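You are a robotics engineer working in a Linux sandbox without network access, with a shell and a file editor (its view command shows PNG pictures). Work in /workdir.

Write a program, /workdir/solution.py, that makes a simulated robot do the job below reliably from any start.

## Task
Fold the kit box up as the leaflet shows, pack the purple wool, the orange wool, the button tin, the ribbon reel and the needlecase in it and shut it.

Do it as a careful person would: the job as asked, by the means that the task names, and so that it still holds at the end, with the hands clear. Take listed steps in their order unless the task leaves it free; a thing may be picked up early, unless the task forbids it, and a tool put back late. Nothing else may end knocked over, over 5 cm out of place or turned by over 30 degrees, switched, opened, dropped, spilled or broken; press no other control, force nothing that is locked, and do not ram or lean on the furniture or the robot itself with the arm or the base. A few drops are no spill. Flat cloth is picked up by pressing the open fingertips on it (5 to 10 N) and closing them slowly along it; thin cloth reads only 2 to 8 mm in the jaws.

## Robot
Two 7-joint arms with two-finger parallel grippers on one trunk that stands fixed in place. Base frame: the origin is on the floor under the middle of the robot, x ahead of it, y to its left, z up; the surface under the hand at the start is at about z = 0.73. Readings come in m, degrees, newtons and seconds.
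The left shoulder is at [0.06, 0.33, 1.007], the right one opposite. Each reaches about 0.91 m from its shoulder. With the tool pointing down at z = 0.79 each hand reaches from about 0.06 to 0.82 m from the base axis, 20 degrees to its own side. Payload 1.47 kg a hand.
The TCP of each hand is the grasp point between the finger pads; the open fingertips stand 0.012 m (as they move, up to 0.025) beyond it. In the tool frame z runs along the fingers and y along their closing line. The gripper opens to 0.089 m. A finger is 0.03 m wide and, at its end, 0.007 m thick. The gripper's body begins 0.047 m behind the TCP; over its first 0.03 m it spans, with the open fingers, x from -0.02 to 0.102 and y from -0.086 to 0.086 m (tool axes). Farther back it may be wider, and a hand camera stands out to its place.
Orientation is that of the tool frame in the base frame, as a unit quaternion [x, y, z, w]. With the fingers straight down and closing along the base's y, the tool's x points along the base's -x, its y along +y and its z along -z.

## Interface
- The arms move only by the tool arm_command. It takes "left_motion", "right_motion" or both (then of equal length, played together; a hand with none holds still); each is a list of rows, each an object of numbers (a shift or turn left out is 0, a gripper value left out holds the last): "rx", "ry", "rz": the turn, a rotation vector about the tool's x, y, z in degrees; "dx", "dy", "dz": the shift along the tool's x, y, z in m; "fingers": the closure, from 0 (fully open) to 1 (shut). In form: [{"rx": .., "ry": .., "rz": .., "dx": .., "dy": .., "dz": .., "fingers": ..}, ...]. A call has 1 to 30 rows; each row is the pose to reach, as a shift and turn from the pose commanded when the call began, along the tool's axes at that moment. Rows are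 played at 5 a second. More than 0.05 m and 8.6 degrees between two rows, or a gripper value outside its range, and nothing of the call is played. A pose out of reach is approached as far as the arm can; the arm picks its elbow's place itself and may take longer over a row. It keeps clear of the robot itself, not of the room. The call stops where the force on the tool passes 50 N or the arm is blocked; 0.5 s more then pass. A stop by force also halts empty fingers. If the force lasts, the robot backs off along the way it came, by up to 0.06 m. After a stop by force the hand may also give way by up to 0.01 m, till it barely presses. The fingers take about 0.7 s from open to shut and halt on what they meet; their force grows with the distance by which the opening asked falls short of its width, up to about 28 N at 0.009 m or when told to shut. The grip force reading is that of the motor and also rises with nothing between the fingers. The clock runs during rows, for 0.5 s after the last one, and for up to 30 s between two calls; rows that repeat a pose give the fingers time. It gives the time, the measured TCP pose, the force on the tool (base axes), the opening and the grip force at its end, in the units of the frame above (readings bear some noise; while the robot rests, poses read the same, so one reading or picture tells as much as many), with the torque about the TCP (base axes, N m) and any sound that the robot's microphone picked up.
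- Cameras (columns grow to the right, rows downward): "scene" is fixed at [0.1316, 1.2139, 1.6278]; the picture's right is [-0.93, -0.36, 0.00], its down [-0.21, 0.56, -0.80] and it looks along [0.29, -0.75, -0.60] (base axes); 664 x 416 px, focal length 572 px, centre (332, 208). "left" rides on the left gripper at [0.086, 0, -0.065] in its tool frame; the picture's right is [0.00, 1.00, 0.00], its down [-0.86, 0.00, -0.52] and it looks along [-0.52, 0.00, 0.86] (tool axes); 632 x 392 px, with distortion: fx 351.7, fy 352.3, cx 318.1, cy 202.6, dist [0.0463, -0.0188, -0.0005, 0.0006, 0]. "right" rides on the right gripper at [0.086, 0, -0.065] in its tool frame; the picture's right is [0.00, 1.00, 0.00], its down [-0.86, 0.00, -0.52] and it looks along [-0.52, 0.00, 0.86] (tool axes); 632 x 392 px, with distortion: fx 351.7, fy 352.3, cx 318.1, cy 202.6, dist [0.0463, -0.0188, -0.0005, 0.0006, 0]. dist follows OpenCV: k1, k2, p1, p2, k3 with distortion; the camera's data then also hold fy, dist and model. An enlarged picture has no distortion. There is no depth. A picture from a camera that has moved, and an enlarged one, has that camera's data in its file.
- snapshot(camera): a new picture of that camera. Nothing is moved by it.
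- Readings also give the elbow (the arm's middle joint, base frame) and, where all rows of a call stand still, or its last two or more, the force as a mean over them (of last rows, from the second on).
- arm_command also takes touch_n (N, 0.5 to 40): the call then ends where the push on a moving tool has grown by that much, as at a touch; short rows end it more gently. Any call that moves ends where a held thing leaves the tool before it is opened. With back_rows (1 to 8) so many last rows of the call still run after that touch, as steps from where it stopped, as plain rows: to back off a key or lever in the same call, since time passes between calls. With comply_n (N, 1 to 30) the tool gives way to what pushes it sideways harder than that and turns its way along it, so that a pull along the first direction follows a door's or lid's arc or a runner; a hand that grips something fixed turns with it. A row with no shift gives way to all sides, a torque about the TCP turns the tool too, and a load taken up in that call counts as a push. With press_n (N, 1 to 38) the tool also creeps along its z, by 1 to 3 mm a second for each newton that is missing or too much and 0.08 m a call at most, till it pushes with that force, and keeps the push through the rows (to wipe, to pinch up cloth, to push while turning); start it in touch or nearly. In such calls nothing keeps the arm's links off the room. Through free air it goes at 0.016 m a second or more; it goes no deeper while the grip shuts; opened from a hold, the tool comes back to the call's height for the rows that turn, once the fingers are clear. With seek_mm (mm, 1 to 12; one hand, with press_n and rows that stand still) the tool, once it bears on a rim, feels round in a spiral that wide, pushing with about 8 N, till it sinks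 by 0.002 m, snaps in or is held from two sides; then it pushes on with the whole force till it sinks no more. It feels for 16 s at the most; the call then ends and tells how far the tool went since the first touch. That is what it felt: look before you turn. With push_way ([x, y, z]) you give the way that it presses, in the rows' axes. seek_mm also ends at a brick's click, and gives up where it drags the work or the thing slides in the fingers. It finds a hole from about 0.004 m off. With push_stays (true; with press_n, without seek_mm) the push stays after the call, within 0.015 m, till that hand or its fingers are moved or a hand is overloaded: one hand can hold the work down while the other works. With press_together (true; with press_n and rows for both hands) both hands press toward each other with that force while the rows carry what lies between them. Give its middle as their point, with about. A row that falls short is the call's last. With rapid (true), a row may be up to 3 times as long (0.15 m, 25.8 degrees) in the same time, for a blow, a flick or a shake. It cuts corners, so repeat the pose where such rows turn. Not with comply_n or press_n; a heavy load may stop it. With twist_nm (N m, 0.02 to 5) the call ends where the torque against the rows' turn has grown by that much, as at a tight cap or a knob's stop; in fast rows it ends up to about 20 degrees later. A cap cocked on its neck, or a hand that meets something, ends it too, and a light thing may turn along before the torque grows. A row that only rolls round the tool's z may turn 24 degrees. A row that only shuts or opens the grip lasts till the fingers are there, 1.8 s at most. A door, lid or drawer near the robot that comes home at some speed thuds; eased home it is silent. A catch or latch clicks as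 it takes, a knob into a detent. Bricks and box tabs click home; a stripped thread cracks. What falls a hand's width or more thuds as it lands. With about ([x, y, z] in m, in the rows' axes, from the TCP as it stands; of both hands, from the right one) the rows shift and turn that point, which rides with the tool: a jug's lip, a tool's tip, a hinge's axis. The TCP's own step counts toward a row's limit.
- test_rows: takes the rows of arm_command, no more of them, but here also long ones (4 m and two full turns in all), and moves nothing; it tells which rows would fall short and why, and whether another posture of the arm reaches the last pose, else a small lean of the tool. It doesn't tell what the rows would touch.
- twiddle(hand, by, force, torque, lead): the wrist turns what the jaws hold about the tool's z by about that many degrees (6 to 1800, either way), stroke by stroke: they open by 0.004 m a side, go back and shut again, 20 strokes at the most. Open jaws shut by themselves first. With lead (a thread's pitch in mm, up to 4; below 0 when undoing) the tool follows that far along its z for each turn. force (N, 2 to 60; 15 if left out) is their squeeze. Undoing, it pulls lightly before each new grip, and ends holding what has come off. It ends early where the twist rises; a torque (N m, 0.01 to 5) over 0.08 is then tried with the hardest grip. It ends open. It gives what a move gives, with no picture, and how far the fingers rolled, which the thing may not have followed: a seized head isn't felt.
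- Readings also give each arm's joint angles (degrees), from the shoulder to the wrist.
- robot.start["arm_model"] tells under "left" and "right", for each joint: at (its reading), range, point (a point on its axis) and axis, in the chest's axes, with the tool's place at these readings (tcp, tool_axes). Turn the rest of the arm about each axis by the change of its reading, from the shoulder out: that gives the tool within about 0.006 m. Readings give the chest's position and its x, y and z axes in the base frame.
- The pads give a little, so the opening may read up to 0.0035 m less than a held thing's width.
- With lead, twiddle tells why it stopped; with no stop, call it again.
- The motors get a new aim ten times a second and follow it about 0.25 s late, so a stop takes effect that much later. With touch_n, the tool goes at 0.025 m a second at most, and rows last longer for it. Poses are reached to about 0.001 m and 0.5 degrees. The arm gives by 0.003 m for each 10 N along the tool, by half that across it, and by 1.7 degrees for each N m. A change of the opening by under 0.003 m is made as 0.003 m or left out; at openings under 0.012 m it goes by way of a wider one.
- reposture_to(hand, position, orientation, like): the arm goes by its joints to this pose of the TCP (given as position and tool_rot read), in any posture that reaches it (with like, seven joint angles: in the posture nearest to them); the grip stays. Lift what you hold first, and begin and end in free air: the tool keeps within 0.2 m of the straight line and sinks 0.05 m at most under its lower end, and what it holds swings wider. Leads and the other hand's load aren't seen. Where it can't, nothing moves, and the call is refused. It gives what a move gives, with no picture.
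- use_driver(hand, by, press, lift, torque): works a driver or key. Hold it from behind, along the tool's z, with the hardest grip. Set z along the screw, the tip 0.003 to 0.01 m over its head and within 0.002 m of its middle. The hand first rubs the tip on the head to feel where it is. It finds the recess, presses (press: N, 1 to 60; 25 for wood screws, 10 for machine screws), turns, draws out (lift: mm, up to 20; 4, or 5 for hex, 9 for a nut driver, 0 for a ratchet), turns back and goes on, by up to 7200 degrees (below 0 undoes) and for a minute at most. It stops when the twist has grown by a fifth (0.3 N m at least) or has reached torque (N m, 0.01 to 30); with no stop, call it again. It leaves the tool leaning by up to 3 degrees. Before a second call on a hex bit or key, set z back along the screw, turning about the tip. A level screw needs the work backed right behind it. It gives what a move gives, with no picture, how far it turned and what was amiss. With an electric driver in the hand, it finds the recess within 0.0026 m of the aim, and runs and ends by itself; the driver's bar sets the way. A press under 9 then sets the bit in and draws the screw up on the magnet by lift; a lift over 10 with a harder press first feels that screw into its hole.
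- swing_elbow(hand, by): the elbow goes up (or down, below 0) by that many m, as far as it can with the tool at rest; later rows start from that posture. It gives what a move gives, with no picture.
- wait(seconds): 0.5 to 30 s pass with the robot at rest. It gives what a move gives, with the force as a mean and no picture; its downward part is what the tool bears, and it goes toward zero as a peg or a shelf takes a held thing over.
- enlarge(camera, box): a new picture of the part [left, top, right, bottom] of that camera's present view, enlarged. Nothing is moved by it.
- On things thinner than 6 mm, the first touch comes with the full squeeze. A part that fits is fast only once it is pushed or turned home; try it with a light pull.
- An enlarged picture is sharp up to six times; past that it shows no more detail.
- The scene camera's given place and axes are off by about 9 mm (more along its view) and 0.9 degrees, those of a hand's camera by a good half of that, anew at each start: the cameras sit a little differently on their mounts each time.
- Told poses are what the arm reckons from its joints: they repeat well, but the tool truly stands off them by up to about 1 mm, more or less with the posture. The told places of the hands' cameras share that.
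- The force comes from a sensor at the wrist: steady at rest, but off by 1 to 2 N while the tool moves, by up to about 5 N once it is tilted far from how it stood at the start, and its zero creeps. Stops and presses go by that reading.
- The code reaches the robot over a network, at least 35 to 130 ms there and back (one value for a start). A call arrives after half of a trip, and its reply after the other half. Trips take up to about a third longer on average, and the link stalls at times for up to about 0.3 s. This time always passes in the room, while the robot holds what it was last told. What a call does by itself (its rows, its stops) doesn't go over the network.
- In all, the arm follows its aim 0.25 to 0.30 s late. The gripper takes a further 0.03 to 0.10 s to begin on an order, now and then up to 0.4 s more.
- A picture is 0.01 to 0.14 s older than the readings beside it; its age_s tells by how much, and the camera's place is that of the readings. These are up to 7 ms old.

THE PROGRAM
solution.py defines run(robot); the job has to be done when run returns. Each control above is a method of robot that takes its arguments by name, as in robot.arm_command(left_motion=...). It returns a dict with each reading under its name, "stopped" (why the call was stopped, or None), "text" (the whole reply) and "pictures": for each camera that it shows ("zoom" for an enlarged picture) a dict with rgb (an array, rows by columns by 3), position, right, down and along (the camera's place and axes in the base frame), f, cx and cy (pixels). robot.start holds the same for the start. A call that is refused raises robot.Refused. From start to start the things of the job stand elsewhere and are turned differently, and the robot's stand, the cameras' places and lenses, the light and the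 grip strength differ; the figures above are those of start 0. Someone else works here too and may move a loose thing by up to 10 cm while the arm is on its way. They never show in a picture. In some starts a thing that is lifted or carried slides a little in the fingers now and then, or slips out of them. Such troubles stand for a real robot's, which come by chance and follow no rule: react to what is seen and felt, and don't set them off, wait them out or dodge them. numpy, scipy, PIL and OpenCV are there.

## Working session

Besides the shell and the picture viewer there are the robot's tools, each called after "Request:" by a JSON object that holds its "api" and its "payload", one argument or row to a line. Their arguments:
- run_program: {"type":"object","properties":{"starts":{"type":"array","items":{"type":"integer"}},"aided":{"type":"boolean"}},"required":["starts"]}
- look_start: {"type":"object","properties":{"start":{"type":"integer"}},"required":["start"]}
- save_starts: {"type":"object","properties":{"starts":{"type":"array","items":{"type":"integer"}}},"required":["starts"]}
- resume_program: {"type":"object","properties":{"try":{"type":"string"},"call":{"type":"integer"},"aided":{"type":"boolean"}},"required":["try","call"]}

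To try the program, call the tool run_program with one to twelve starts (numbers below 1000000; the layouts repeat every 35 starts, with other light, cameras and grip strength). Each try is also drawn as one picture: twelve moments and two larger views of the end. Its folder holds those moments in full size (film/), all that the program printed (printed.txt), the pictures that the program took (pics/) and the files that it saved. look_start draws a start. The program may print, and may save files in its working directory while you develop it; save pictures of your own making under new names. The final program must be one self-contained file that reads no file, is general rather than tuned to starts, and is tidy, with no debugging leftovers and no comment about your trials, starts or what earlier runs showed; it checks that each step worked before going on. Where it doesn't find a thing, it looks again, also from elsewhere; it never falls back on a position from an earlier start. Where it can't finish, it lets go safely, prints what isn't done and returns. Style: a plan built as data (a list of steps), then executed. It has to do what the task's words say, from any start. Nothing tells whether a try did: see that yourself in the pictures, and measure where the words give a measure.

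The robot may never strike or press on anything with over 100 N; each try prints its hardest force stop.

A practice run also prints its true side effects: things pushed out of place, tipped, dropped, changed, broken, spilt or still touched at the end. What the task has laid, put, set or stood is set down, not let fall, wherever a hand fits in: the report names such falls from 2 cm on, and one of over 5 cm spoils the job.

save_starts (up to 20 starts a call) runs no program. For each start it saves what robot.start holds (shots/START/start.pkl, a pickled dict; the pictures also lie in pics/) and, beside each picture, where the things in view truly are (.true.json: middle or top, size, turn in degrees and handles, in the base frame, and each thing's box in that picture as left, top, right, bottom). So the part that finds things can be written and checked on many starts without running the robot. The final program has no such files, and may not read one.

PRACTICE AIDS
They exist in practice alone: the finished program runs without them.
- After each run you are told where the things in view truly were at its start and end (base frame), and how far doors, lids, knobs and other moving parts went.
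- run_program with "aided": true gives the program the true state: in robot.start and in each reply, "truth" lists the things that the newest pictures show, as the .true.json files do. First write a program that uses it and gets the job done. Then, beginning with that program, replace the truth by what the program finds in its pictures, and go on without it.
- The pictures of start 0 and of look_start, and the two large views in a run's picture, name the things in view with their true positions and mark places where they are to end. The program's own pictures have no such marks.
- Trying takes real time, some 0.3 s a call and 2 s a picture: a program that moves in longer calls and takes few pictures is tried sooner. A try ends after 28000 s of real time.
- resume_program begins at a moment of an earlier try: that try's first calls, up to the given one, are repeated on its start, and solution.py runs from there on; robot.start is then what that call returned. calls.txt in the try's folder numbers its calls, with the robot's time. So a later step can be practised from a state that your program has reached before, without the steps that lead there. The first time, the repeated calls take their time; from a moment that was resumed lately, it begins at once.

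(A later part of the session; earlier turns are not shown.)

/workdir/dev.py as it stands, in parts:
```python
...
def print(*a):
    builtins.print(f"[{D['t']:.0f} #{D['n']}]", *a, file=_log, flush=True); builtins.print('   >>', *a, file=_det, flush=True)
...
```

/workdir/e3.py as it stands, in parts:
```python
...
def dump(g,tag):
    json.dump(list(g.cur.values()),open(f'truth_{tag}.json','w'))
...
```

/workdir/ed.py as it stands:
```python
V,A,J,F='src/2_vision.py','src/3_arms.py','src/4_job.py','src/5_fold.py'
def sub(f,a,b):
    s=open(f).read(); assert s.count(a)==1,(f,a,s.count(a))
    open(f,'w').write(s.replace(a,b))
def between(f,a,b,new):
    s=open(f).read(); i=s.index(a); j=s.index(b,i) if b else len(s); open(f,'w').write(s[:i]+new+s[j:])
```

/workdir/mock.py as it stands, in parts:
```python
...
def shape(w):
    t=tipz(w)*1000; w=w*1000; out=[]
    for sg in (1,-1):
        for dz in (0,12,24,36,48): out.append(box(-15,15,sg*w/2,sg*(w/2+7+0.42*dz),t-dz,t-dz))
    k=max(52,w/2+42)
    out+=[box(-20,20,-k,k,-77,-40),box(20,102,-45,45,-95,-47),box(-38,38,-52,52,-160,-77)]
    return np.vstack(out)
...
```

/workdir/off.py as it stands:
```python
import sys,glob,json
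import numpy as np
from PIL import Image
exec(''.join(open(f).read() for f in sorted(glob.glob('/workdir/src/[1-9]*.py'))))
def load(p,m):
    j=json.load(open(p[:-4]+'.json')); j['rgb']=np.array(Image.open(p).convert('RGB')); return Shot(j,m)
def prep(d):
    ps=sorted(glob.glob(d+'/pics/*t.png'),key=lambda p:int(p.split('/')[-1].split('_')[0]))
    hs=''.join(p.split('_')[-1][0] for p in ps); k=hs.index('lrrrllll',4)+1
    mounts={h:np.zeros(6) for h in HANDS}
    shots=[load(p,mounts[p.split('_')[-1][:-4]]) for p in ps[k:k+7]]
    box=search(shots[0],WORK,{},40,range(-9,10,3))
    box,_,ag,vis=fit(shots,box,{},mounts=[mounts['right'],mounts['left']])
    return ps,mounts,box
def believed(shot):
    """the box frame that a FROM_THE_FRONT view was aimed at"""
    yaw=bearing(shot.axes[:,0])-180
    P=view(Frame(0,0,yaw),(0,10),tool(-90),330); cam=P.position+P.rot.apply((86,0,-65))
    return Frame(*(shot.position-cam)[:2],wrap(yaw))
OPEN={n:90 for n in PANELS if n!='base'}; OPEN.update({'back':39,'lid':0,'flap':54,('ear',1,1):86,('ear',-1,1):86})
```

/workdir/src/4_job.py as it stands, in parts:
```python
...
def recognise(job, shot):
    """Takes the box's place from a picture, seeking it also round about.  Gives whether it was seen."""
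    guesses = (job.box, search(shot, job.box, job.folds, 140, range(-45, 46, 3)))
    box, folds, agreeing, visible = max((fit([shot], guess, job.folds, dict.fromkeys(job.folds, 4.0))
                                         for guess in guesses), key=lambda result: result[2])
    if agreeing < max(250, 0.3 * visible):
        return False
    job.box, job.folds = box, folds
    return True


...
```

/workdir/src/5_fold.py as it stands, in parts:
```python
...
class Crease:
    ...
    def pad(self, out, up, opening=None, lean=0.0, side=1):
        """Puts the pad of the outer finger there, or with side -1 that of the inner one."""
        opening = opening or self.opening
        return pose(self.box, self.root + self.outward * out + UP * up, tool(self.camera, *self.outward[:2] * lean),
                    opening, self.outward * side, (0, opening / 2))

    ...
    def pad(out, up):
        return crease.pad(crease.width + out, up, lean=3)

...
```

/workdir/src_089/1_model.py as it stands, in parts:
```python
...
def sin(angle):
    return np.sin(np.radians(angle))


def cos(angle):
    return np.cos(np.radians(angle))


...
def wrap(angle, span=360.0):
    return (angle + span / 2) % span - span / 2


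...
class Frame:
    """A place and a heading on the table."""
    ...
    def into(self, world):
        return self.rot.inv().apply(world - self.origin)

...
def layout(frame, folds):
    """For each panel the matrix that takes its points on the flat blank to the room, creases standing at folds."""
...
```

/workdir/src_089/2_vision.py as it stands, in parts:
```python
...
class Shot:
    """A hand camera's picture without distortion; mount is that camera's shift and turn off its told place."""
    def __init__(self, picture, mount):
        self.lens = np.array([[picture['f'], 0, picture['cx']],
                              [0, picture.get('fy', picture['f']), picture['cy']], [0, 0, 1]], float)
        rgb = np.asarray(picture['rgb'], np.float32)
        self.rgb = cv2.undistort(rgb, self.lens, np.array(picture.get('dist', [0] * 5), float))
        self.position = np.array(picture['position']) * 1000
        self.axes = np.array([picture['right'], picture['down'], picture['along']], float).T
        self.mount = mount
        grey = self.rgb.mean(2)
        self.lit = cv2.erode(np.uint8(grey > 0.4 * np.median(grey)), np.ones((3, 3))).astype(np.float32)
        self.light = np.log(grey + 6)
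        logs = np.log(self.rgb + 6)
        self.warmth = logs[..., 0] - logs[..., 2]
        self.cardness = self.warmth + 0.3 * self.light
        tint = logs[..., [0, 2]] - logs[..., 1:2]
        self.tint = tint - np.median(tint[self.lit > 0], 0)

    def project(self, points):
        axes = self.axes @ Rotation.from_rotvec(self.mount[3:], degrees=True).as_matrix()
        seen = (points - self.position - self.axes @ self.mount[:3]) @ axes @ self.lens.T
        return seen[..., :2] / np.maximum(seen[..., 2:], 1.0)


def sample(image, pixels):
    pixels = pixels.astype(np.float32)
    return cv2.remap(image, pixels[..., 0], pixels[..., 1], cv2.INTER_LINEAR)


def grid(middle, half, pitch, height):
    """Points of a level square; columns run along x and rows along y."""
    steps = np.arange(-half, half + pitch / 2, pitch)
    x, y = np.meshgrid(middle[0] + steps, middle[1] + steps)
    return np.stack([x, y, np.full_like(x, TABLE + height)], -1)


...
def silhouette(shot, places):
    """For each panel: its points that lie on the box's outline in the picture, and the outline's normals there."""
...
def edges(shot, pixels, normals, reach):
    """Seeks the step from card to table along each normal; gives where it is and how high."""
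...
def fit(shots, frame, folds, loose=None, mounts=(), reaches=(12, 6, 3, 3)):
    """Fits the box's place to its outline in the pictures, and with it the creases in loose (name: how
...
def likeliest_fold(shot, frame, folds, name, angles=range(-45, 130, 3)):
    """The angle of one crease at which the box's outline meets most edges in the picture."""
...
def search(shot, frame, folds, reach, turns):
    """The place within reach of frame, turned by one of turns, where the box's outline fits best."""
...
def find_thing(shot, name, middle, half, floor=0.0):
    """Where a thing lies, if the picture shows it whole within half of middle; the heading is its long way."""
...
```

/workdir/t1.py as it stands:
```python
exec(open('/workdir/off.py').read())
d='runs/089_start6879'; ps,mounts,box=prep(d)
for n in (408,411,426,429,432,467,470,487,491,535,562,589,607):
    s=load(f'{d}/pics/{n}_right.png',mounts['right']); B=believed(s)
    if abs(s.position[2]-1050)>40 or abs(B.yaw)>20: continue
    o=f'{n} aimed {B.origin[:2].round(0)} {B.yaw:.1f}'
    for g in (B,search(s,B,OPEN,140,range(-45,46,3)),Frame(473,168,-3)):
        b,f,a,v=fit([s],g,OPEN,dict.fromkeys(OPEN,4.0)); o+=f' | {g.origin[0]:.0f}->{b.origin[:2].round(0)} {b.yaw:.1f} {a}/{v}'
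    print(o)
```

```bash
cd /workdir && cat dev.py; ls runs | awk -F_ '{print $1}' | uniq -c | tail -42 | tr '\n' ' '; python3 t1.py
```

```text
# ================================================================ development overlay
import builtins, inspect, pickle, base64, traceback, time
_log = open('log.txt', 'w'); _det = open('detail.txt', 'w')
D = dict(n=0, truth={}, cur={}, old={}, job=None, t=0, states=[], shots=[])
def print(*a):
    builtins.print(f"[{D['t']:.0f} #{D['n']}]", *a, file=_log, flush=True); builtins.print('   >>', *a, file=_det, flush=True)
_NM = {'front wall': 'front', 'wall top': 'top', 'inner wall': 'inner', 'back wall': 'back', 'lid': 'lid', 'lid flap': 'flap'}
for _w, _s in (('left', -1), ('right', 1)):
    _NM.update({_w + ' side': ('side', _s), _w + ' lid wing': ('wing', _s), _w + ' front ear': ('ear', _s, -1), _w + ' back ear': ('ear', _s, 1)})
def _short(k): return k[:3] if isinstance(k, str) else k[0][0] + ''.join('+' if x > 0 else '-' for x in k[1:])
def _tf(name):
    t = D['truth'].get(name)
    return t and Frame(*np.array(t['centre'][:2]) * 1000, t['yaw'])
def _tfolds(src='truth'): return {_NM[n[8:]]: t['now'] for n, t in D[src].items() if n[8:] in _NM}
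def _err(F, name='kit box', span=360):
    G = _tf(name)
    return '' if not G or not F else 'err(%.1f %.1f %.1f)' % (*G.into(F.origin)[:2], wrap(F.yaw - G.yaw, span))
def _note(r):
    if r.get('truth') is not None:
        D['cur'] = {t['name']: t for t in r['truth']}; D['truth'].update(D['cur'])
    D['t'] = r.get('time_s', D['t'])
_call = Arms.call
def _logged(self, control, **kw):
    r = _call(self, control, **kw); D['n'] += 1; _note(r)
    who = [f for f in inspect.stack(0)[1:9] if f.function not in ('play', 'move', 'go', '<dictcomp>', '_logged', 'call', 'carry_out', 'run', '_carry', '_run') and f.filename == __file__ if True]
    B = D['job'].box if D['job'] and D['job'].box else ROOM
    o = f"#{D['n']} {D['t']:.1f} " + '<'.join(f'{f.function}:{f.lineno}' for f in who[:2])
    if control not in ('snapshot', 'enlarge'):
        for h in HANDS:
            f = B.rot.inv().apply(r.get(h + '_mean force', r[h + '_contact_force']))
            if np.linalg.norm(f) > 1.2: o += f" {h[0].upper()}(%.0f %.0f %.0f)" % tuple(f)
            if h + '_motion' in kw: o += f" w{r[h + '_opening'] * 1000:.1f}"
    for f in who:
        L = f.frame.f_locals
        if f.function == 'catch_edge' and 'table' in L:
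            d = np.array(r[L['hand'] + '_position']) * 1000 - L['pad'](0, L['table']).position
            o += ' @%.1f,%.1f T%.1f' % (d @ L['outward'], d[2], L['table'])
    for k, v in _tfolds('cur').items():
        if abs(v - D['old'].get(k, 0)) > 1.5: o += f' {_short(k)}={v:.0f}'; D['old'][k] = v
    for k in ('kit box', *THINGS):
        t = D['cur'].get(k)
        if t:
            now = np.r_[np.array(t['centre']) * 1000, t['yaw'], t['tilt']]
            if np.abs(now - D['old'].get(k, now + 9)).max() > 1.5:
                D['old'][k] = now; G = _tf('kit box')
                p = G.into(now[:3]) if k != 'kit box' and G and np.linalg.norm(G.origin - now[:3]) < 130 else now[:3] - (0, 0, TABLE)
                o += f' {k[:3].upper()}[%.0f %.0f %.0f y%.0f t%.0f]' % (*p, *now[3:])
    if r.get('stopped'): o += ' STOP ' + r['stopped'][11:75]
    o += ''.join(' ' + l[:150] for l in r.get('text', '').split('\n') if 'heard' in l or 'out of reach' in l)
    builtins.print(o, file=_det, flush=True)
    if control == 'snapshot' and D['job']:
        j = D['job']; fr = lambda F: F and (*F.origin[:2], F.yaw)
        D['shots'].append(dict(n=D['n'], hand=kw['camera'], who=[f.function for f in who], box=fr(j.box), folds=dict(j.folds), mount=self.mounts[kw['camera']].copy(),
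                               truth=dict(D['truth']), cur=list(D['cur']), tfolds=_tfolds(), things={k: fr(v) for k, v in j.things.items()}, step=D.get('step')))
        pickle.dump(D['shots'], open('shots.pkl', 'wb'))
    return r
Arms.call = _logged
_fit = fit
def fit(shots, frame, folds, *a, **k):
    out = _fit(shots, frame, folds, *a, **k)
    D['fits'] = D.get('fits', []) + ['%s %d/%d' % (_err(out[0]), out[2], out[3])]
    if inspect.stack(0)[1].function != '<genexpr>': print('  fit %.0f %.0f %.1f' % (*out[0].origin[:2], out[0].yaw), D['fits'][-1])
    return out
_likeliest = likeliest_fold
def likeliest_fold(shot, frame, folds, name, *a):
    x = _likeliest(shot, frame, folds, name, *a); t = _tfolds().get(name)
    print('  fold', name, x, 'true', t)
    return t if TRUE_FOLDS and t is not None else x
_find = find_thing
def find_thing(shot, name, middle, half, *a):
    F = _find(shot, name, middle, half, *a)
    if half < 200 or not F: print('  thing', name, F and np.round([*F.origin[:2], F.yaw]), _err(F, name, 180))
    return F
_recognise = recognise
def recognise(job, shot):
    folds = job.folds
    ok = _recognise(job, shot); G = _tf('kit box')
    print('  box %.0f %.0f %.1f' % (*job.box.origin[:2], job.box.yaw), ok, *D['fits'][-2:])
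    if TRUE_BOX and G and not (ok and job.box.near(G, 4, 2)):
        print('  ** box replaced by the truth'); job.box = G; job.folds = {**folds, **{k: v for k, v in _tfolds().items() if k in folds}}; return True
    return ok
_HOLDS = [None, BASE_BY_RIGHT, BASE_BY_LEFT, FRONT_WALL, LID, TRAY]
_carry = carry_out
def carry_out(job, step):
    fr = lambda F: F and (*F.origin[:2], F.yaw); D['step'] = step.what
    D['states'].append(dict(what=step.what, n=D['n'], box=fr(job.box), folds=dict(job.folds), things={k: fr(v) for k, v in job.things.items()},
        hold=[i for i, h in enumerate(_HOLDS) if h is job.hold][0], mounts={h: m.copy() for h, m in job.arms.mounts.items()},
        aim={h: (p.position, p.rot.as_quat(), p.opening) for h, p in job.arms.aim.items()}, truth=dict(D['truth']),
        extra={k: v for k, v in vars(job).items() if k not in ('arms', 'box', 'folds', 'things', 'hold', 'carried') and not isinstance(v, (Frame, Grasp))}))
    pickle.dump(D['states'], open('states.pkl', 'wb'))
    if UNTIL and UNTIL in step.what: raise SystemExit
    print('==', step.what, '(cpu %.0f)' % time.process_time())
    return _carry(job, step)
_Job = Job
def Job(robot):
    job = D['job'] = _Job(robot); _note(robot.start)
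    if STATE:
        s = pickle.loads(base64.b64decode(STATE)); D['n'] = s['n']; D['truth'] = {**s['truth'], **D['truth']}
        job.box = s['box'] and Frame(*s['box']); job.folds = s['folds']; job.things = {k: Frame(*v) for k, v in s['things'].items()}; job.hold = _HOLDS[s['hold']]
        vars(job).update(s['extra'])
        for h in HANDS:
            job.arms.mounts[h][:] = s['mounts'][h]; p, q, w = s['aim'][h]; job.arms.aim[h] = Pose(p, Rotation.from_quat(q), w)
        del PLAN[:[x.what for x in PLAN].index(s['what'])]
    return job
_run = run
def run(robot):
    try: _run(robot)
    except SystemExit: pass
    except Exception: print(traceback.format_exc()[-900:])
    print('end', ' '.join(f'{_short(k)}={v:.0f}' for k, v in _tfolds().items()))
      1 068       1 069       8 070       1 071       1 072       8 073       1 074       8 075       1 076       6 077       8 078       8 079       8 080       6 081       1 082       1 083       1 084       1 085      10 086       1 087       1 088      10 089       4 090       1 091       1 092       1 093       1 094       1 095       1 096       1 097       1 098       1 099       1 100       1 101       1 102       1 103       1 104       1 105       1 106       1 107       1 108       1 109 408 aimed [475. 166.] -2.8 | 475->[474. 166.] -2.9 360/465 | 455->[455. 167.] -2.9 230/765 | 473->[474. 166.] -2.9 360/460
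426 aimed [474. 165.] -2.9 | 474->[474. 166.] -2.8 370/500 | 454->[453. 167.] -2.8 230/775 | 473->[474. 166.] -2.8 360/510
429 aimed [473. 166.] -2.9 | 473->[474. 166.] -2.9 360/460 | 473->[474. 166.] -2.9 360/460 | 473->[474. 166.] -2.9 360/475
467 aimed [473. 168.] -2.9 | 473->[474. 166.] -2.9 360/520 | 453->[453. 167.] -2.9 380/955 | 473->[474. 166.] -2.9 360/520
470 aimed [474. 167.] -2.9 | 474->[474. 166.] -2.9 370/485 | 474->[474. 166.] -2.9 370/485 | 473->[474. 166.] -2.9 370/485
487 aimed [473. 166.] -2.8 | 473->[474. 167.] -2.8 380/440 | 453->[465. 167.] -2.9 230/790 | 473->[474. 167.] -2.8 380/450
491 aimed [473. 166.] -2.8 | 473->[474. 167.] -2.8 385/455 | 453->[452. 168.] -3.0 225/755 | 473->[474. 167.] -2.8 385/455
535 aimed [453. 168.] -2.8 | 453->[452. 168.] -2.9 240/810 | 461->[474. 166.] -2.9 360/480 | 473->[474. 166.] -2.9 365/475
562 aimed [452. 168.] -2.8 | 452->[451. 168.] -3.0 380/980 | 460->[474. 167.] -3.0 345/480 | 473->[474. 167.] -3.0 345/485
589 aimed [452. 167.] -2.9 | 452->[451. 168.] -3.0 385/985 | 460->[474. 167.] -3.0 360/465 | 473->[474. 167.] -3.0 360/465
607 aimed [473. 166.] -3.0 | 473->[474. 167.] -2.9 365/465 | 453->[453. 168.] -2.9 390/935 | 473->[474. 167.] -2.9 365/500
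```

```bash
cd /workdir && cat > t2.py <<'E'
exec(open('/workdir/off.py').read())
d='runs/089_start6879'; ps,mounts,box=prep(d)
s=load(f'{d}/pics/562_right.png',mounts['right'])
ims=[]
for g in (Frame(452,168,-2.9),Frame(474,167,-3)):
    b,f,a,v=fit([s],g,OPEN,dict.fromkeys(OPEN,4.0))
    im=cv2.resize(np.uint8(s.rgb),None,fx=1.3,fy=1.3)
    for name,points,pixels,normals in silhouette(s,layout(b,f)):
        found,h=edges(s,pixels,normals,3)
        for p,q,hh in zip(pixels,found,h):
            col=(0,255,0) if hh>0.09 and np.linalg.norm(p-q)<1.2 else (0,0,255) if hh==0 else (255,0,0)
            cv2.circle(im,tuple(np.int32(p*1.3)),1,col,-1)
    ims.append(im); print(b.origin,a,v,{k:round(x) for k,x in f.items()})
Image.fromarray(np.vstack(ims)).save('pics/t2.png')
E
python3 t2.py
```

```text
[449.97187378 167.91623785 730.        ] 340 915 {'front': 80, 'top': 90, 'inner': 90, 'back': 39, 'lid': 0, 'flap': 54, ('side', 1): 90, ('wing', 1): 90, ('ear', 1, 1): 86, ('ear', 1, -1): 90, ('side', -1): 90, ('wing', -1): 90, ('ear', -1, 1): 86, ('ear', -1, -1): 90}
[474.49041529 166.62526295 730.        ] 350 480 {'front': 89, 'top': 90, 'inner': 90, 'back': 31, 'lid': 0, 'flap': 54, ('side', 1): 90, ('wing', 1): 90, ('ear', 1, 1): 86, ('ear', 1, -1): 90, ('side', -1): 90, ('wing', -1): 90, ('ear', -1, 1): 86, ('ear', -1, -1): 90}
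```

View /workdir/pics/t2.png

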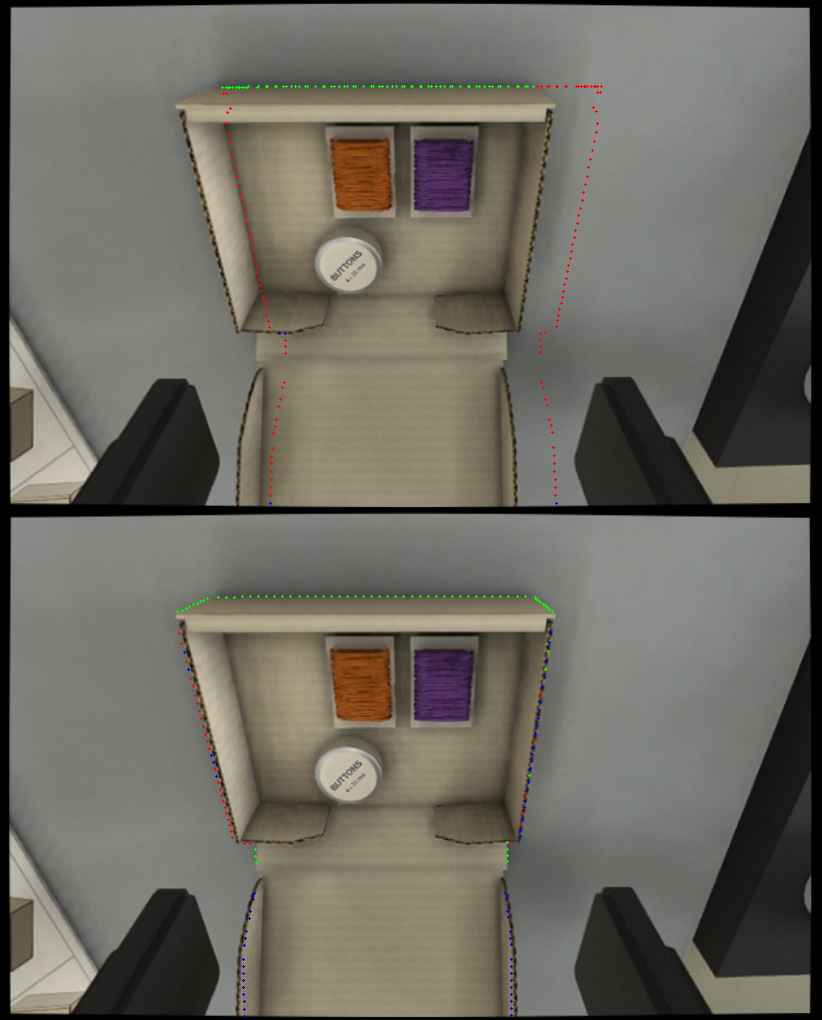

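```bash
cd /workdir && cat > vt4.py <<'E'
"""recognise variants on all saved shots against the truth"""
import sys,pickle,glob,json,numpy as np
from PIL import Image
from multiprocessing import Pool
exec(''.join(open(f).read() for f in sorted(glob.glob('/workdir/src/[1-5]*.py'))))
cv2.setNumThreads(1)
def load(p,s):
    j=json.load(open(p[:-4]+'.json')); j['rgb']=np.array(Image.open(p).convert('RGB')); return Shot(j,s['mount'])
def one(d):
    out=[]; S=pickle.load(open(d+'/shots.pkl','rb')); P=sorted((p for p in glob.glob(d+'/pics/*.png') if '/000_' not in p and p[:-4].endswith(('left','right'))),key=lambda p:int(p.split('/')[-1].split('_')[0]))
    if len(S)!=len(P): return []
    for s,p in zip(S,P):
        if s['who'][1]!='look_at_box' or 'kit box' not in s['cur']: continue
        t=s['truth']['kit box']; G=Frame(*np.array(t['centre'][:2])*1000,t['yaw']); B=Frame(*s['box']); folds=s['folds']
        r=dict(p=p,step=s['step'],who=s['who'])
        for var in ('old','new'):
            shot=load(p,s)
            if var=='new':
                grey=shot.rgb.mean(2)
                shot.lit=cv2.erode(cv2.morphologyEx(np.uint8(grey>0.4*np.median(grey)),cv2.MORPH_CLOSE,np.ones((9,9))),np.ones((3,3))).astype(np.float32)
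            res=[]
            for g in (B,search(shot,B,folds,140,range(-45,46,3)),Frame(*B.out((20,0,0))[:2],B.yaw)):
                b,f,a,v=fit([shot],g,folds,dict.fromkeys(folds,4.0)); res.append((*G.into(b.origin)[:2],wrap(b.yaw-G.yaw),a,v))
            r[var]=res
        out.append(r)
    return out
if __name__=='__main__':
    R=sum(Pool(2).map(one,[d for r in sys.argv[1].split(',') for d in glob.glob(f'runs/{r}*')]),[])
    pickle.dump(R,open('vt4.pkl','wb')); print(len(R))
E
time timeout 570 python3 vt4.py 079,080
```

```text
133
real	2m10.164s
user	3m57.975s
sys	0m0.753s
```

```bash
cd /workdir && time timeout 575 python3 vt4.py 073,075,077,078,079,080,090; cat > vt4r.py <<'E'
import pickle,numpy as np
R=pickle.load(open('vt4.pkl','rb'))
for grp,sel in (('fold',lambda r:'pack' not in r['step'] and 'shut' not in r['step']),('pack',lambda r:'pack' in r['step']),('shut',lambda r:'shut' in r['step'])):
  X=[r for r in R if sel(r)]
  for var in('old','new'):
    for kn,key in (('a',lambda x:x[3]),('3a-v',lambda x:3*x[3]-x[4])):
      for n in (2,3):
        C=np.array([max(r[var][:n],key=key) for r in X]); ok=C[:,3]>=np.maximum(250,0.3*C[:,4])
        e=np.linalg.norm(C[ok,:2],axis=1)
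        print(grp,len(X),var,kn,n,'rej',(~ok).sum(),'err50/95/max %.1f %.1f %.1f'%tuple(np.percentile(e,[50,95,100])),'>5:',(e>5).sum(),'mean uv %.1f %.1f'%tuple(C[ok,:2].mean(0)),'ratio 0/5/50: %.2f %.2f %.2f'%tuple(np.percentile(C[ok,3]/C[ok,4],[0,5,50])),'a min',C[ok,3].min())
E
python3 vt4r.py
```

```text
fold 133 old a 2 rej 0 err50/95/max 1.0 3.7 6.5 >5: 3 mean uv -0.1 0.4 ratio 0/5/50: 0.46 0.51 0.77 a min 600.0
fold 133 old a 3 rej 0 err50/95/max 1.0 3.7 6.5 >5: 3 mean uv -0.1 0.4 ratio 0/5/50: 0.46 0.51 0.77 a min 600.0
fold 133 old 3a-v 2 rej 0 err50/95/max 1.0 3.7 6.5 >5: 3 mean uv -0.1 0.4 ratio 0/5/50: 0.46 0.51 0.77 a min 600.0
fold 133 old 3a-v 3 rej 0 err50/95/max 1.0 3.7 6.5 >5: 3 mean uv -0.1 0.4 ratio 0/5/50: 0.46 0.51 0.77 a min 600.0
fold 133 new a 2 rej 0 err50/95/max 1.1 3.8 6.6 >5: 3 mean uv -0.1 0.1 ratio 0/5/50: 0.52 0.58 0.83 a min 720.0
fold 133 new a 3 rej 0 err50/95/max 1.1 3.8 6.6 >5: 3 mean uv -0.1 0.1 ratio 0/5/50: 0.52 0.60 0.83 a min 720.0
fold 133 new 3a-v 2 rej 0 err50/95/max 1.1 3.8 6.6 >5: 3 mean uv -0.1 0.1 ratio 0/5/50: 0.52 0.58 0.83 a min 720.0
fold 133 new 3a-v 3 rej 0 err50/95/max 1.1 3.8 6.6 >5: 3 mean uv -0.1 0.1 ratio 0/5/50: 0.52 0.60 0.83 a min 720.0
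real	9m35.015s
user	0m0.568s
sys	0m0.045s
Traceback (most recent call last):
  File "/workdir/vt4r.py", line 8, in <module>
    C=np.array([max(r[var][:n],key=key) for r in X]); ok=C[:,3]>=np.maximum(250,0.3*C[:,4])
                                                         ~^^^^^
IndexError: too many indices for array: array is 1-dimensional, but 2 were indexed
```

```bash
cd /workdir && pkill -f vt4.py; python3 - <<'E'
import pickle,glob,collections
c=collections.defaultdict(collections.Counter)
for f in sorted(glob.glob('runs/*/shots.pkl')):
    try: S=pickle.load(open(f,'rb'))
    except Exception as e: continue
    for s in S:
        if len(s['who'])>1 and s['who'][1]=='look_at_box': c[f.split('/')[1][:3]]['pack' if 'pack' in (s['step'] or '') else 'shut' if 'shut' in (s['step'] or '') else 'fold']+=1
print({k:dict(v) for k,v in c.items() if int(k)>=60})
E
```

```text
{'060': {'fold': 35, 'shut': 4}, '063': {'fold': 101, 'pack': 20, 'shut': 8}, '066': {'fold': 97, 'pack': 20, 'shut': 8}, '067': {'fold': 2}, '068': {'fold': 1}, '069': {'fold': 8}, '070': {'fold': 154, 'pack': 82, 'shut': 16}, '071': {'pack': 1, 'shut': 6}, '072': {'pack': 1, 'shut': 4}, '073': {'fold': 142, 'pack': 78, 'shut': 14}, '074': {'fold': 2}, '075': {'fold': 148, 'pack': 90, 'shut': 16}, '076': {'fold': 3}, '077': {'fold': 80, 'pack': 23, 'shut': 4}, '078': {'fold': 116, 'pack': 45, 'shut': 8}, '079': {'fold': 71}, '080': {'fold': 62}, '090': {'fold': 32}}
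```

```bash
cd /workdir && sed -i "s/if s\['who'\]\[1\]!='look_at_box' or/if s['who'][1]!='look_at_box' or not('pack' in s['step'] or 'shut' in s['step']) or/" vt4.py && sed -i "s/^  X=\[r for r in R if sel(r)\]/&\n  if not X: continue/" vt4r.py && export OMP_NUM_THREADS=1 OPENBLAS_NUM_THREADS=1 && time timeout 570 python3 vt4.py 070,073,075,077,078; python3 vt4r.py
```

```text
376
pack 318 old a 2 rej 0 err50/95/max 1.6 3.1 3.7 >5: 0 mean uv -0.1 1.0 ratio 0/5/50: 0.54 0.64 0.88 a min 335.0
pack 318 old a 3 rej 0 err50/95/max 1.6 3.3 22.2 >5: 7 mean uv 0.4 1.0 ratio 0/5/50: 0.39 0.60 0.88 a min 335.0
pack 318 old 3a-v 2 rej 0 err50/95/max 1.6 3.1 3.7 >5: 0 mean uv -0.1 1.0 ratio 0/5/50: 0.54 0.64 0.88 a min 335.0
pack 318 old 3a-v 3 rej 0 err50/95/max 1.6 3.1 3.7 >5: 0 mean uv -0.1 1.0 ratio 0/5/50: 0.54 0.64 0.88 a min 335.0
pack 318 new a 2 rej 0 err50/95/max 1.6 3.2 3.6 >5: 0 mean uv -0.1 1.0 ratio 0/5/50: 0.80 0.89 0.98 a min 650.0
pack 318 new a 3 rej 0 err50/95/max 1.6 3.2 3.6 >5: 0 mean uv -0.1 1.0 ratio 0/5/50: 0.80 0.89 0.98 a min 650.0
pack 318 new 3a-v 2 rej 0 err50/95/max 1.6 3.2 3.6 >5: 0 mean uv -0.1 1.0 ratio 0/5/50: 0.80 0.89 0.98 a min 650.0
pack 318 new 3a-v 3 rej 0 err50/95/max 1.6 3.2 3.6 >5: 0 mean uv -0.1 1.0 ratio 0/5/50: 0.80 0.89 0.98 a min 650.0
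shut 58 old a 2 rej 0 err50/95/max 1.5 3.0 3.5 >5: 0 mean uv -0.1 1.0 ratio 0/5/50: 0.57 0.73 0.92 a min 360.0
shut 58 old a 3 rej 0 err50/95/max 1.6 20.0 22.8 >5: 7 mean uv 2.4 1.0 ratio 0/5/50: 0.42 0.62 0.92 a min 365.0
shut 58 old 3a-v 2 rej 0 err50/95/max 1.5 3.0 3.5 >5: 0 mean uv -0.1 1.0 ratio 0/5/50: 0.57 0.73 0.92 a min 360.0
shut 58 old 3a-v 3 rej 0 err50/95/max 1.5 3.0 3.5 >5: 0 mean uv -0.1 1.0 ratio 0/5/50: 0.57 0.73 0.92 a min 360.0
shut 58 new a 2 rej 0 err50/95/max 1.5 3.1 3.5 >5: 0 mean uv -0.1 1.0 ratio 0/5/50: 0.83 0.96 0.99 a min 670.0
shut 58 new a 3 rej 0 err50/95/max 1.5 3.1 3.5 >5: 0 mean uv -0.1 1.0 ratio 0/5/50: 0.83 0.95 0.99 a min 670.0
shut 58 new 3a-v 2 rej 0 err50/95/max 1.5 3.1 3.5 >5: 0 mean uv -0.1 1.0 ratio 0/5/50: 0.83 0.96 0.99 a min 670.0
shut 58 new 3a-v 3 rej 0 err50/95/max 1.5 3.1 3.5 >5: 0 mean uv -0.1 1.0 ratio 0/5/50: 0.83 0.95 0.99 a min 670.0
real	6m13.499s
user	12m4.700s
sys	0m1.817s
```

```bash
cd /workdir && python3 - <<'E'
from ed import *
sub(V,"""        self.lit = cv2.erode(np.uint8(grey > 0.4 * np.median(grey)), np.ones((3, 3))).astype(np.float32)
""","""        bright = np.pad(np.uint8(grey > 0.4 * np.median(grey)), 9)
        self.lit = np.float32(cv2.erode(cv2.dilate(bright, np.ones((9, 9))), np.ones((11, 11)))[9:-9, 9:-9])
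""")
sub(J,"""    box, folds, agreeing, visible = max((fit([shot], guess, job.folds, dict.fromkeys(job.folds, 4.0))
                                         for guess in guesses), key=lambda result: result[2])
""","""    fits = [fit([shot], guess, job.folds, dict.fromkeys(job.folds, 4.0)) for guess in guesses]
    box, folds, agreeing, visible = max(fits, key=lambda result: 3 * result[2] - result[3])
""")
E
cat > vt5.py <<'E'
"""likeliest_fold and calibrate, old against new mask"""
import sys,pickle,glob,json,numpy as np,re
from PIL import Image
from multiprocessing import Pool
exec(''.join(open(f).read() for f in sorted(glob.glob('/workdir/src/[1-5]*.py'))))
cv2.setNumThreads(1)
def load(p,m,var):
    j=json.load(open(p[:-4]+'.json')); j['rgb']=np.array(Image.open(p).convert('RGB')); s=Shot(j,m)
    if var=='old':
        grey=s.rgb.mean(2); s.lit=cv2.erode(np.uint8(grey > 0.4 * np.median(grey)), np.ones((3, 3))).astype(np.float32)
    return s
def crease(step):
    sd=1 if 'right' in step else -1
    if 'side' in step: return ('side',sd)
    if 'ear' in step: return ('ear',sd,-1 if 'front' in step else 1)
    if 'wing' in step: return ('wing',sd)
    if 'flap' in step: return 'flap'
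    if 'front wall' in step: return 'front'
    if 'shut' in step: return 'lid'
    return 'back'
def one(d):
    out=[]; S=pickle.load(open(d+'/shots.pkl','rb')); P=sorted((p for p in glob.glob(d+'/pics/*.png') if '/000_' not in p and p[:-4].endswith(('left','right'))),key=lambda p:int(p.split('/')[-1].split('_')[0]))
    if len(S)!=len(P): return []
    cal=[(s,p) for s,p in zip(S,P) if s['step']=='measure the blank at the work place'][:7]
    if len(cal)==7:
        t=cal[-1][0]['truth']['kit box']; G=Frame(*np.array(t['centre'][:2])*1000,t['yaw']); r=dict(k='cal',p=d)
        for var in('old','new'):
            M={s['hand']:s['mount'].copy() for s,p in cal}
            b,_,a,v=fit([load(p,M[s['hand']],var) for s,p in cal],Frame(*cal[0][0]['box']),{},mounts=list(M.values()))
            r[var]=(*G.into(b.origin)[:2],wrap(b.yaw-G.yaw),a,v)
        out.append(r)
    for s,p in zip(S,P):
        if s['who'][1]!='look_at_box' or s['who'][2] not in('require','is_shut') or 'kit box' not in s['cur']: continue
        B=Frame(*s['box']); folds=s['folds']; c=crease(s['step']); t=s['truth']['kit box']; G=Frame(*np.array(t['centre'][:2])*1000,t['yaw'])
        r=dict(k='fold',p=p,step=s['step'],true=s['tfolds'][c])
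        for var in ('old','new'):
            shot=load(p,s['mount'],var)
            b,f,a,v=fit([shot],B,folds,dict.fromkeys(folds,4.0)); r[var]=(likeliest_fold(shot,b,f,c),*G.into(b.origin)[:2],a,v)
        out.append(r)
    return out
if __name__=='__main__':
    R=sum(Pool(2).map(one,[d for r in sys.argv[1].split(',') for d in glob.glob(f'runs/{r}*')]),[])
    pickle.dump(R,open('vt5.pkl','wb')); print(len(R))
    for var in('old','new'):
        C=np.array([r[var] for r in R if r['k']=='cal']); print('cal',var,len(C),'mean',C[:,:3].mean(0).round(2),'sd',C[:,:3].std(0).round(2),'ratio min',(C[:,3]/C[:,4]).min().round(2))
    for st in dict.fromkeys(r.get('step') for r in R if r['k']=='fold'):
        X=[r for r in R if r.get('step')==st]; o=f'{st:32s}{len(X)}'
        for var in('old','new'):
            e=np.array([r[var][0]-r['true'] for r in X]); b=np.array([r[var][1:3] for r in X]); o+=f' | {var} %.0f %.0f %.0f box %.1f %.1f max %.1f'%(*np.percentile(e,[0,50,100]),*b.mean(0),np.linalg.norm(b,axis=1).max())
        print(o)
E
export OMP_NUM_THREADS=1 OPENBLAS_NUM_THREADS=1 && time timeout 570 python3 vt5.py 075,077,078,079,080
```

```text
362
cal old 38 mean [-0.06  0.44  0.03] sd [0.51 0.56 0.31] ratio min 0.76
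cal new 38 mean [-0.06  0.44  0.03] sd [0.51 0.56 0.31] ratio min 0.76
raise the right side            38 | old -2 1 4 box -0.1 0.1 max 1.8 | new -3 0 1 box -0.1 0.1 max 1.8
raise the left side             39 | old -3 1 6 box -0.1 0.2 max 2.2 | new -2 0 9 box -0.1 0.3 max 2.2
turn in the right front ear     38 | old -44 -10 27 box 0.1 1.3 max 5.2 | new -46 -15 9 box 0.1 0.5 max 2.3
turn in the left front ear      38 | old -50 -13 19 box 0.1 1.0 max 4.3 | new -50 -18 16 box 0.1 0.4 max 2.2
raise the front wall            44 | old -5 -2 16 box -0.0 0.7 max 2.7 | new -5 -2 16 box -0.0 0.5 max 2.3
turn in the right back ear      14 | old -60 -56 -52 box -0.2 0.2 max 1.3 | new -60 -56 -52 box -0.2 0.3 max 1.3
turn in the left back ear       14 | old -59 -55 -52 box 0.1 0.2 max 1.5 | new -59 -55 -52 box 0.1 0.2 max 1.3
raise the back wall             14 | old 30 33 33 box 0.2 -0.4 max 1.6 | new 30 33 33 box 0.1 -0.4 max 1.3
lay the lid back                14 | old -3 -1 2 box 0.1 -0.6 max 2.0 | new -3 -2 2 box -0.0 -0.5 max 1.7
fold the right wing             14 | old -0 3 6 box 0.6 1.0 max 2.5 | new -3 -0 3 box 0.3 1.0 max 2.5
fold the left wing              15 | old -0 3 6 box 0.1 1.1 max 2.4 | new -6 0 3 box -0.2 1.0 max 2.4
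fold the flap                   14 | old -10 -1 1 box 0.4 -0.4 max 3.9 | new -5 0 2 box 0.2 -0.4 max 1.9
stand the lid up again          14 | old -0 -0 0 box 0.2 -0.3 max 1.8 | new -0 -0 0 box 0.1 -0.1 max 1.5
shut the lid                    14 | old -11 -5 4 box -0.2 0.8 max 2.6 | new -7 -5 -5 box -0.2 0.8 max 2.6
real	5m47.350s
user	11m10.777s
sys	0m3.601s
```

```bash
cd /workdir && cat runs/089_start7266/printed.txt; cat > t3.py <<'E'
exec(open('/workdir/off.py').read())
d='runs/089_start7266'; ps,mounts,box=prep(d)
R=[p for p in ps if p.endswith('right.png')][:22]
ims=[]
for p in R:
    s=load(p,np.zeros(6)); F=find_thing(s,'button tin',(620,-30),400)
    print(p.split('/')[-1],s.position.round(),F and F.origin[:2].round())
    ims.append(cv2.resize(np.uint8(s.rgb),(420,260)))
Image.fromarray(np.vstack([np.hstack(ims[k:k+3]) for k in (1,4,7)])).save('pics/t3.png')
E
python3 t3.py
```

```text
make room for folding: not found: button tin
make room for folding: not found: button tin
pack the button tin: not found: button tin
The box is folded, packed and shut.
000_right.png [ 365. -110. 1052.] [ 691. -101.]
026_right.png [ 630.  -79. 1230.] [695. -96.]
030_right.png [753.  -2. 933.] [700. -98.]
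045_right.png [ 631.  -80. 1230.] None
049_right.png [ 561. -120. 1250.] None
051_right.png [ 521.  120. 1211.] None
053_right.png [ 400. -100. 1211.] None
059_right.png [ 631.  -78. 1230.] None
063_right.png [ 561. -119. 1250.] None
065_right.png [ 520.  120. 1211.] None
068_right.png [ 400. -100. 1210.] None
074_right.png [ 631.  -78. 1230.] [694. -96.]
104_right.png [ 469.  -17. 1029.] None
107_right.png [ 477.   71. 1060.] None
111_right.png [ 474.  164. 1060.] None
175_right.png [ 472.  -18. 1029.] None
186_right.png [ 471.  -22. 1029.] None
196_right.png [ 470.  -21. 1030.] None
215_right.png [ 470.  -22. 1029.] None
366_right.png [ 464.   40. 1029.] None
369_right.png [743.  21. 948.] None
370_right.png [743.  21. 948.] None
```

View /workdir/pics/t3.png

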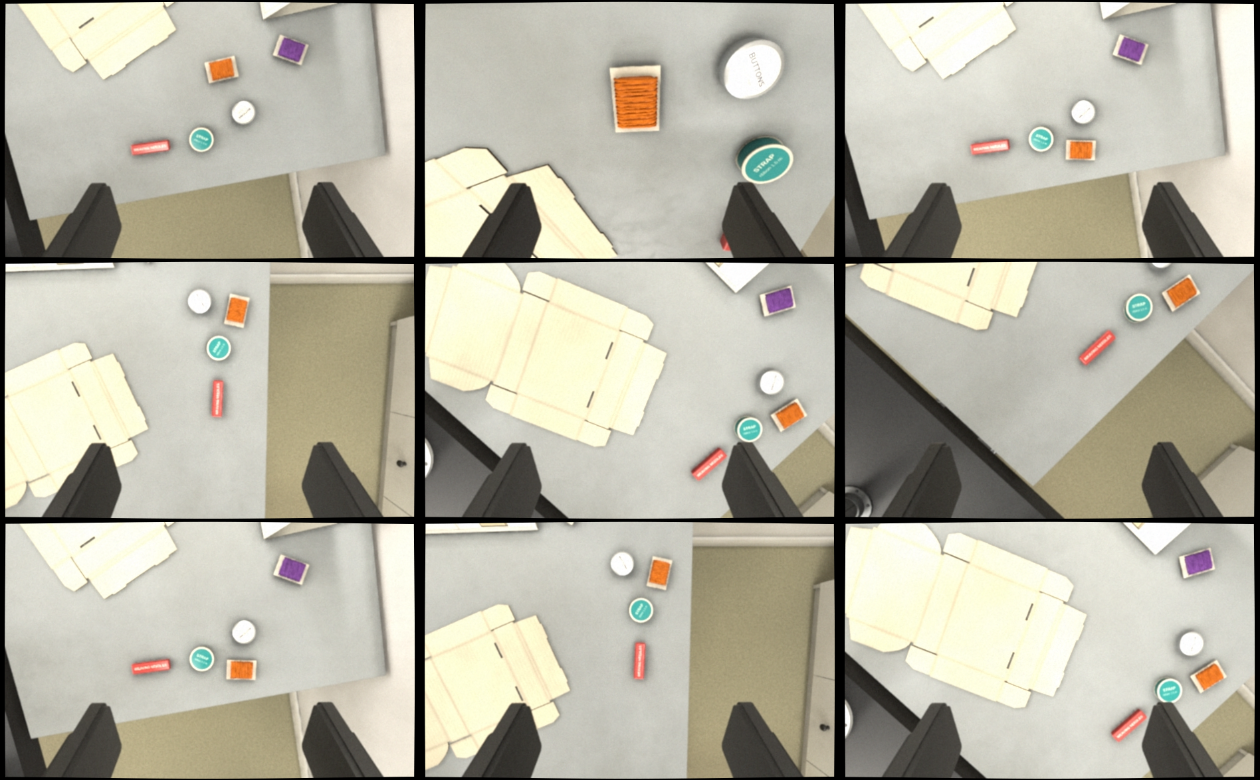

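```bash
cd /workdir && cat > t4.py <<'E'
exec(open('/workdir/off.py').read())
def parts(shot,points,pitch):
    pixels = shot.project(points)
    light = cv2.GaussianBlur(sample(shot.light, pixels), (0, 0), 0.7 / pitch)
    seen = sample(shot.lit, pixels)
    def ring(image, radius):
        return np.array([cv2.warpAffine(image, np.array([[1, 0, -radius * cos(a) / pitch],[0, 1, -radius * sin(a) / pitch]]), image.shape[::-1]) for a in range(0, 360, 20)])
    def over_label(image): return cv2.blur(image, (int(26 / pitch) | 1,) * 2)
    step = ring(light, 18) - np.minimum(ring(light, 22), ring(light, 25))
    score = np.percentile(step, 20, axis=0) + 0.2 * step.mean(0)
    printed = np.sqrt(np.maximum(over_label(light * light) - over_label(light) ** 2, 0))
    colour = np.linalg.norm(over_label(sample(shot.tint, pixels)), axis=2)
    return score*(ring(seen, 26).min(0) > 0.99),printed,colour,over_label(sample(shot.rgb.min(2),pixels))
if __name__=='__main__':
  d='runs/089_start7266'
  for n in (26,30,45,49,51,59,63,65,74):
    s=load(f'{d}/pics/{n:03d}_right.png',np.zeros(6)); P=grid((620,-30),400,1.5,18); sc,pr,co,wh=parts(s,P,1.5)
    near=np.linalg.norm(P[...,:2]-(695,-96),axis=2)<25
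    i=np.unravel_index(np.argmax(sc*near),sc.shape); j=np.unravel_index(np.argmax(sc*~near*(co<0.3)),sc.shape)
    print(n,'tin %.2f pr %.3f co %.2f wh %.0f'%(sc[i],pr[i],co[i],wh[i]),'| other %.2f pr %.3f co %.2f'%(sc[j],pr[j],co[j]),P[j][:2])
E
python3 t4.py
```

```text
26 tin 0.53 pr 0.047 co 0.02 wh 241 | other 0.04 pr 0.006 co 0.06 [371.5  65. ]
30 tin 0.48 pr 0.035 co 0.05 wh 249 | other 0.08 pr 0.005 co 0.08 [605.5 153.5]
45 tin 0.45 pr 0.023 co 0.04 wh 250 | other 0.04 pr 0.026 co 0.01 [ 683.5 -221.5]
49 tin 0.35 pr 0.011 co 0.08 wh 253 | other 0.04 pr 0.005 co 0.02 [289.  267.5]
51 tin 0.40 pr 0.018 co 0.05 wh 251 | other 0.05 pr 0.029 co 0.00 [ 653.5 -115. ]
59 tin 0.47 pr 0.022 co 0.04 wh 250 | other 0.04 pr 0.033 co 0.00 [ 649. -121.]
63 tin 0.40 pr 0.021 co 0.09 wh 251 | other 0.06 pr 0.005 co 0.07 [290.5 263. ]
65 tin 0.34 pr 0.011 co 0.05 wh 252 | other 0.04 pr 0.005 co 0.03 [289.  273.5]
74 tin 0.58 pr 0.055 co 0.00 wh 232 | other 0.04 pr 0.005 co 0.11 [370.  68.]
```

```bash
cd /workdir && cat > vt6.py <<'E'
import pickle,sys
from multiprocessing import Pool
from t4 import *
cv2.setNumThreads(1)
def one(d):
    out=[]
    try: S=pickle.load(open(d+'/shots.pkl','rb'))
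    except Exception: return []
    P=sorted((p for p in glob.glob(d+'/pics/*.png') if '/000_' not in p and p[:-4].endswith(('left','right'))),key=lambda p:int(p.split('/')[-1].split('_')[0]))
    if len(S)!=len(P): return []
    for s,p in zip(S,P):
        if s['who'][1]!='survey' or 'button tin' not in s['truth']: continue
        c=np.array(s['truth']['button tin']['centre'])*1000; shot=load(p,s['mount']); G=grid((620,-30),400,1.5,18); sc,pr,co,wh=parts(shot,G,1.5)
        near=np.linalg.norm(G[...,:2]-c[:2],axis=2)<25; px=shot.project(c); inview=(px>40).all() and (px<(590,300)).all()
        i=np.unravel_index(np.argmax(sc*near),sc.shape); j=np.unravel_index(np.argmax(sc*~near*(co<0.3)),sc.shape)
        out.append((p,inview,(sc[i],pr[i],co[i],wh[i]),(sc[j],pr[j],co[j],wh[j]),G[j][:2]))
    return out
if __name__=='__main__':
    R=sum(Pool(2).map(one,[d for r in sys.argv[1].split(',') for d in glob.glob(f'runs/{r}*')]),[])
    T=np.array([r[2] for r in R if r[1]]); print(len(T),'tin percentiles 0/2/50/100\n',np.percentile(T,[0,2,50,100],axis=0).round(3))
    for r in sorted(R,key=lambda r:-r[3][0])[:14]: print(r[0][5:],np.round(r[3],3),r[4])
E
export OMP_NUM_THREADS=1 OPENBLAS_NUM_THREADS=1; time timeout 570 python3 vt6.py 070,073,075,077,078,079,080,090
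```

```text
166 tin percentiles 0/2/50/100
 [[5.28000e-01 4.10000e-02 2.50000e-02 1.21193e+02]
 [5.82000e-01 5.70000e-02 3.10000e-02 1.25594e+02]
 [7.37000e-01 9.80000e-02 6.70000e-02 1.66626e+02]
 [8.76000e-01 1.58000e-01 8.90000e-02 2.18136e+02]]
079_start32/pics/026_right.png [2.55000e-01 1.23000e-01 1.49000e-01 1.73006e+02] [734.5  35. ]
080_start32/pics/026_right.png [2.21000e-01 1.24000e-01 1.48000e-01 1.73307e+02] [734.5  35. ]
075_start3/pics/484_right.png [2.14000e-01 6.80000e-02 1.08000e-01 2.09237e+02] [ 806.5 -211. ]
075_start3/pics/428_right.png [2.10000e-01 3.40000e-02 1.08000e-01 2.08531e+02] [ 812.5 -211. ]
075_start3/pics/026_right.png [2.0900e-01 5.2000e-02 1.0400e-01 2.1085e+02] [ 805. -214.]
075_start3/pics/045_right.png [2.08000e-01 2.40000e-02 8.00000e-02 2.21947e+02] [ 809.5 -212.5]
075_start3/pics/456_right.png [2.0600e-01 2.8000e-02 8.3000e-02 2.2105e+02] [ 812.5 -211. ]
075_start3/pics/064_right.png [1.97000e-01 3.00000e-02 7.70000e-02 2.22201e+02] [ 809.5 -212.5]
075_start3/pics/080_right.png [1.88000e-01 3.30000e-02 6.80000e-02 2.24646e+02] [ 806.5 -212.5]
070_start1/pics/025_right.png [1.53000e-01 1.21000e-01 1.38000e-01 1.24975e+02] [ 794.5 -262. ]
073_start18/pics/420_right.png [1.48000e-01 1.65000e-01 1.11000e-01 1.48821e+02] [ 790. -238.]
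073_start18/pics/045_right.png [1.46000e-01 1.57000e-01 1.20000e-01 1.53918e+02] [ 794.5 -236.5]
073_start18/pics/065_right.png [1.43000e-01 1.61000e-01 1.22000e-01 1.60454e+02] [ 794.5 -236.5]
070_start1/pics/041_right.png [1.40000e-01 1.20000e-01 1.47000e-01 1.30743e+02] [ 796. -259.]
real	0m26.047s
user	0m45.760s
sys	0m2.937s
```

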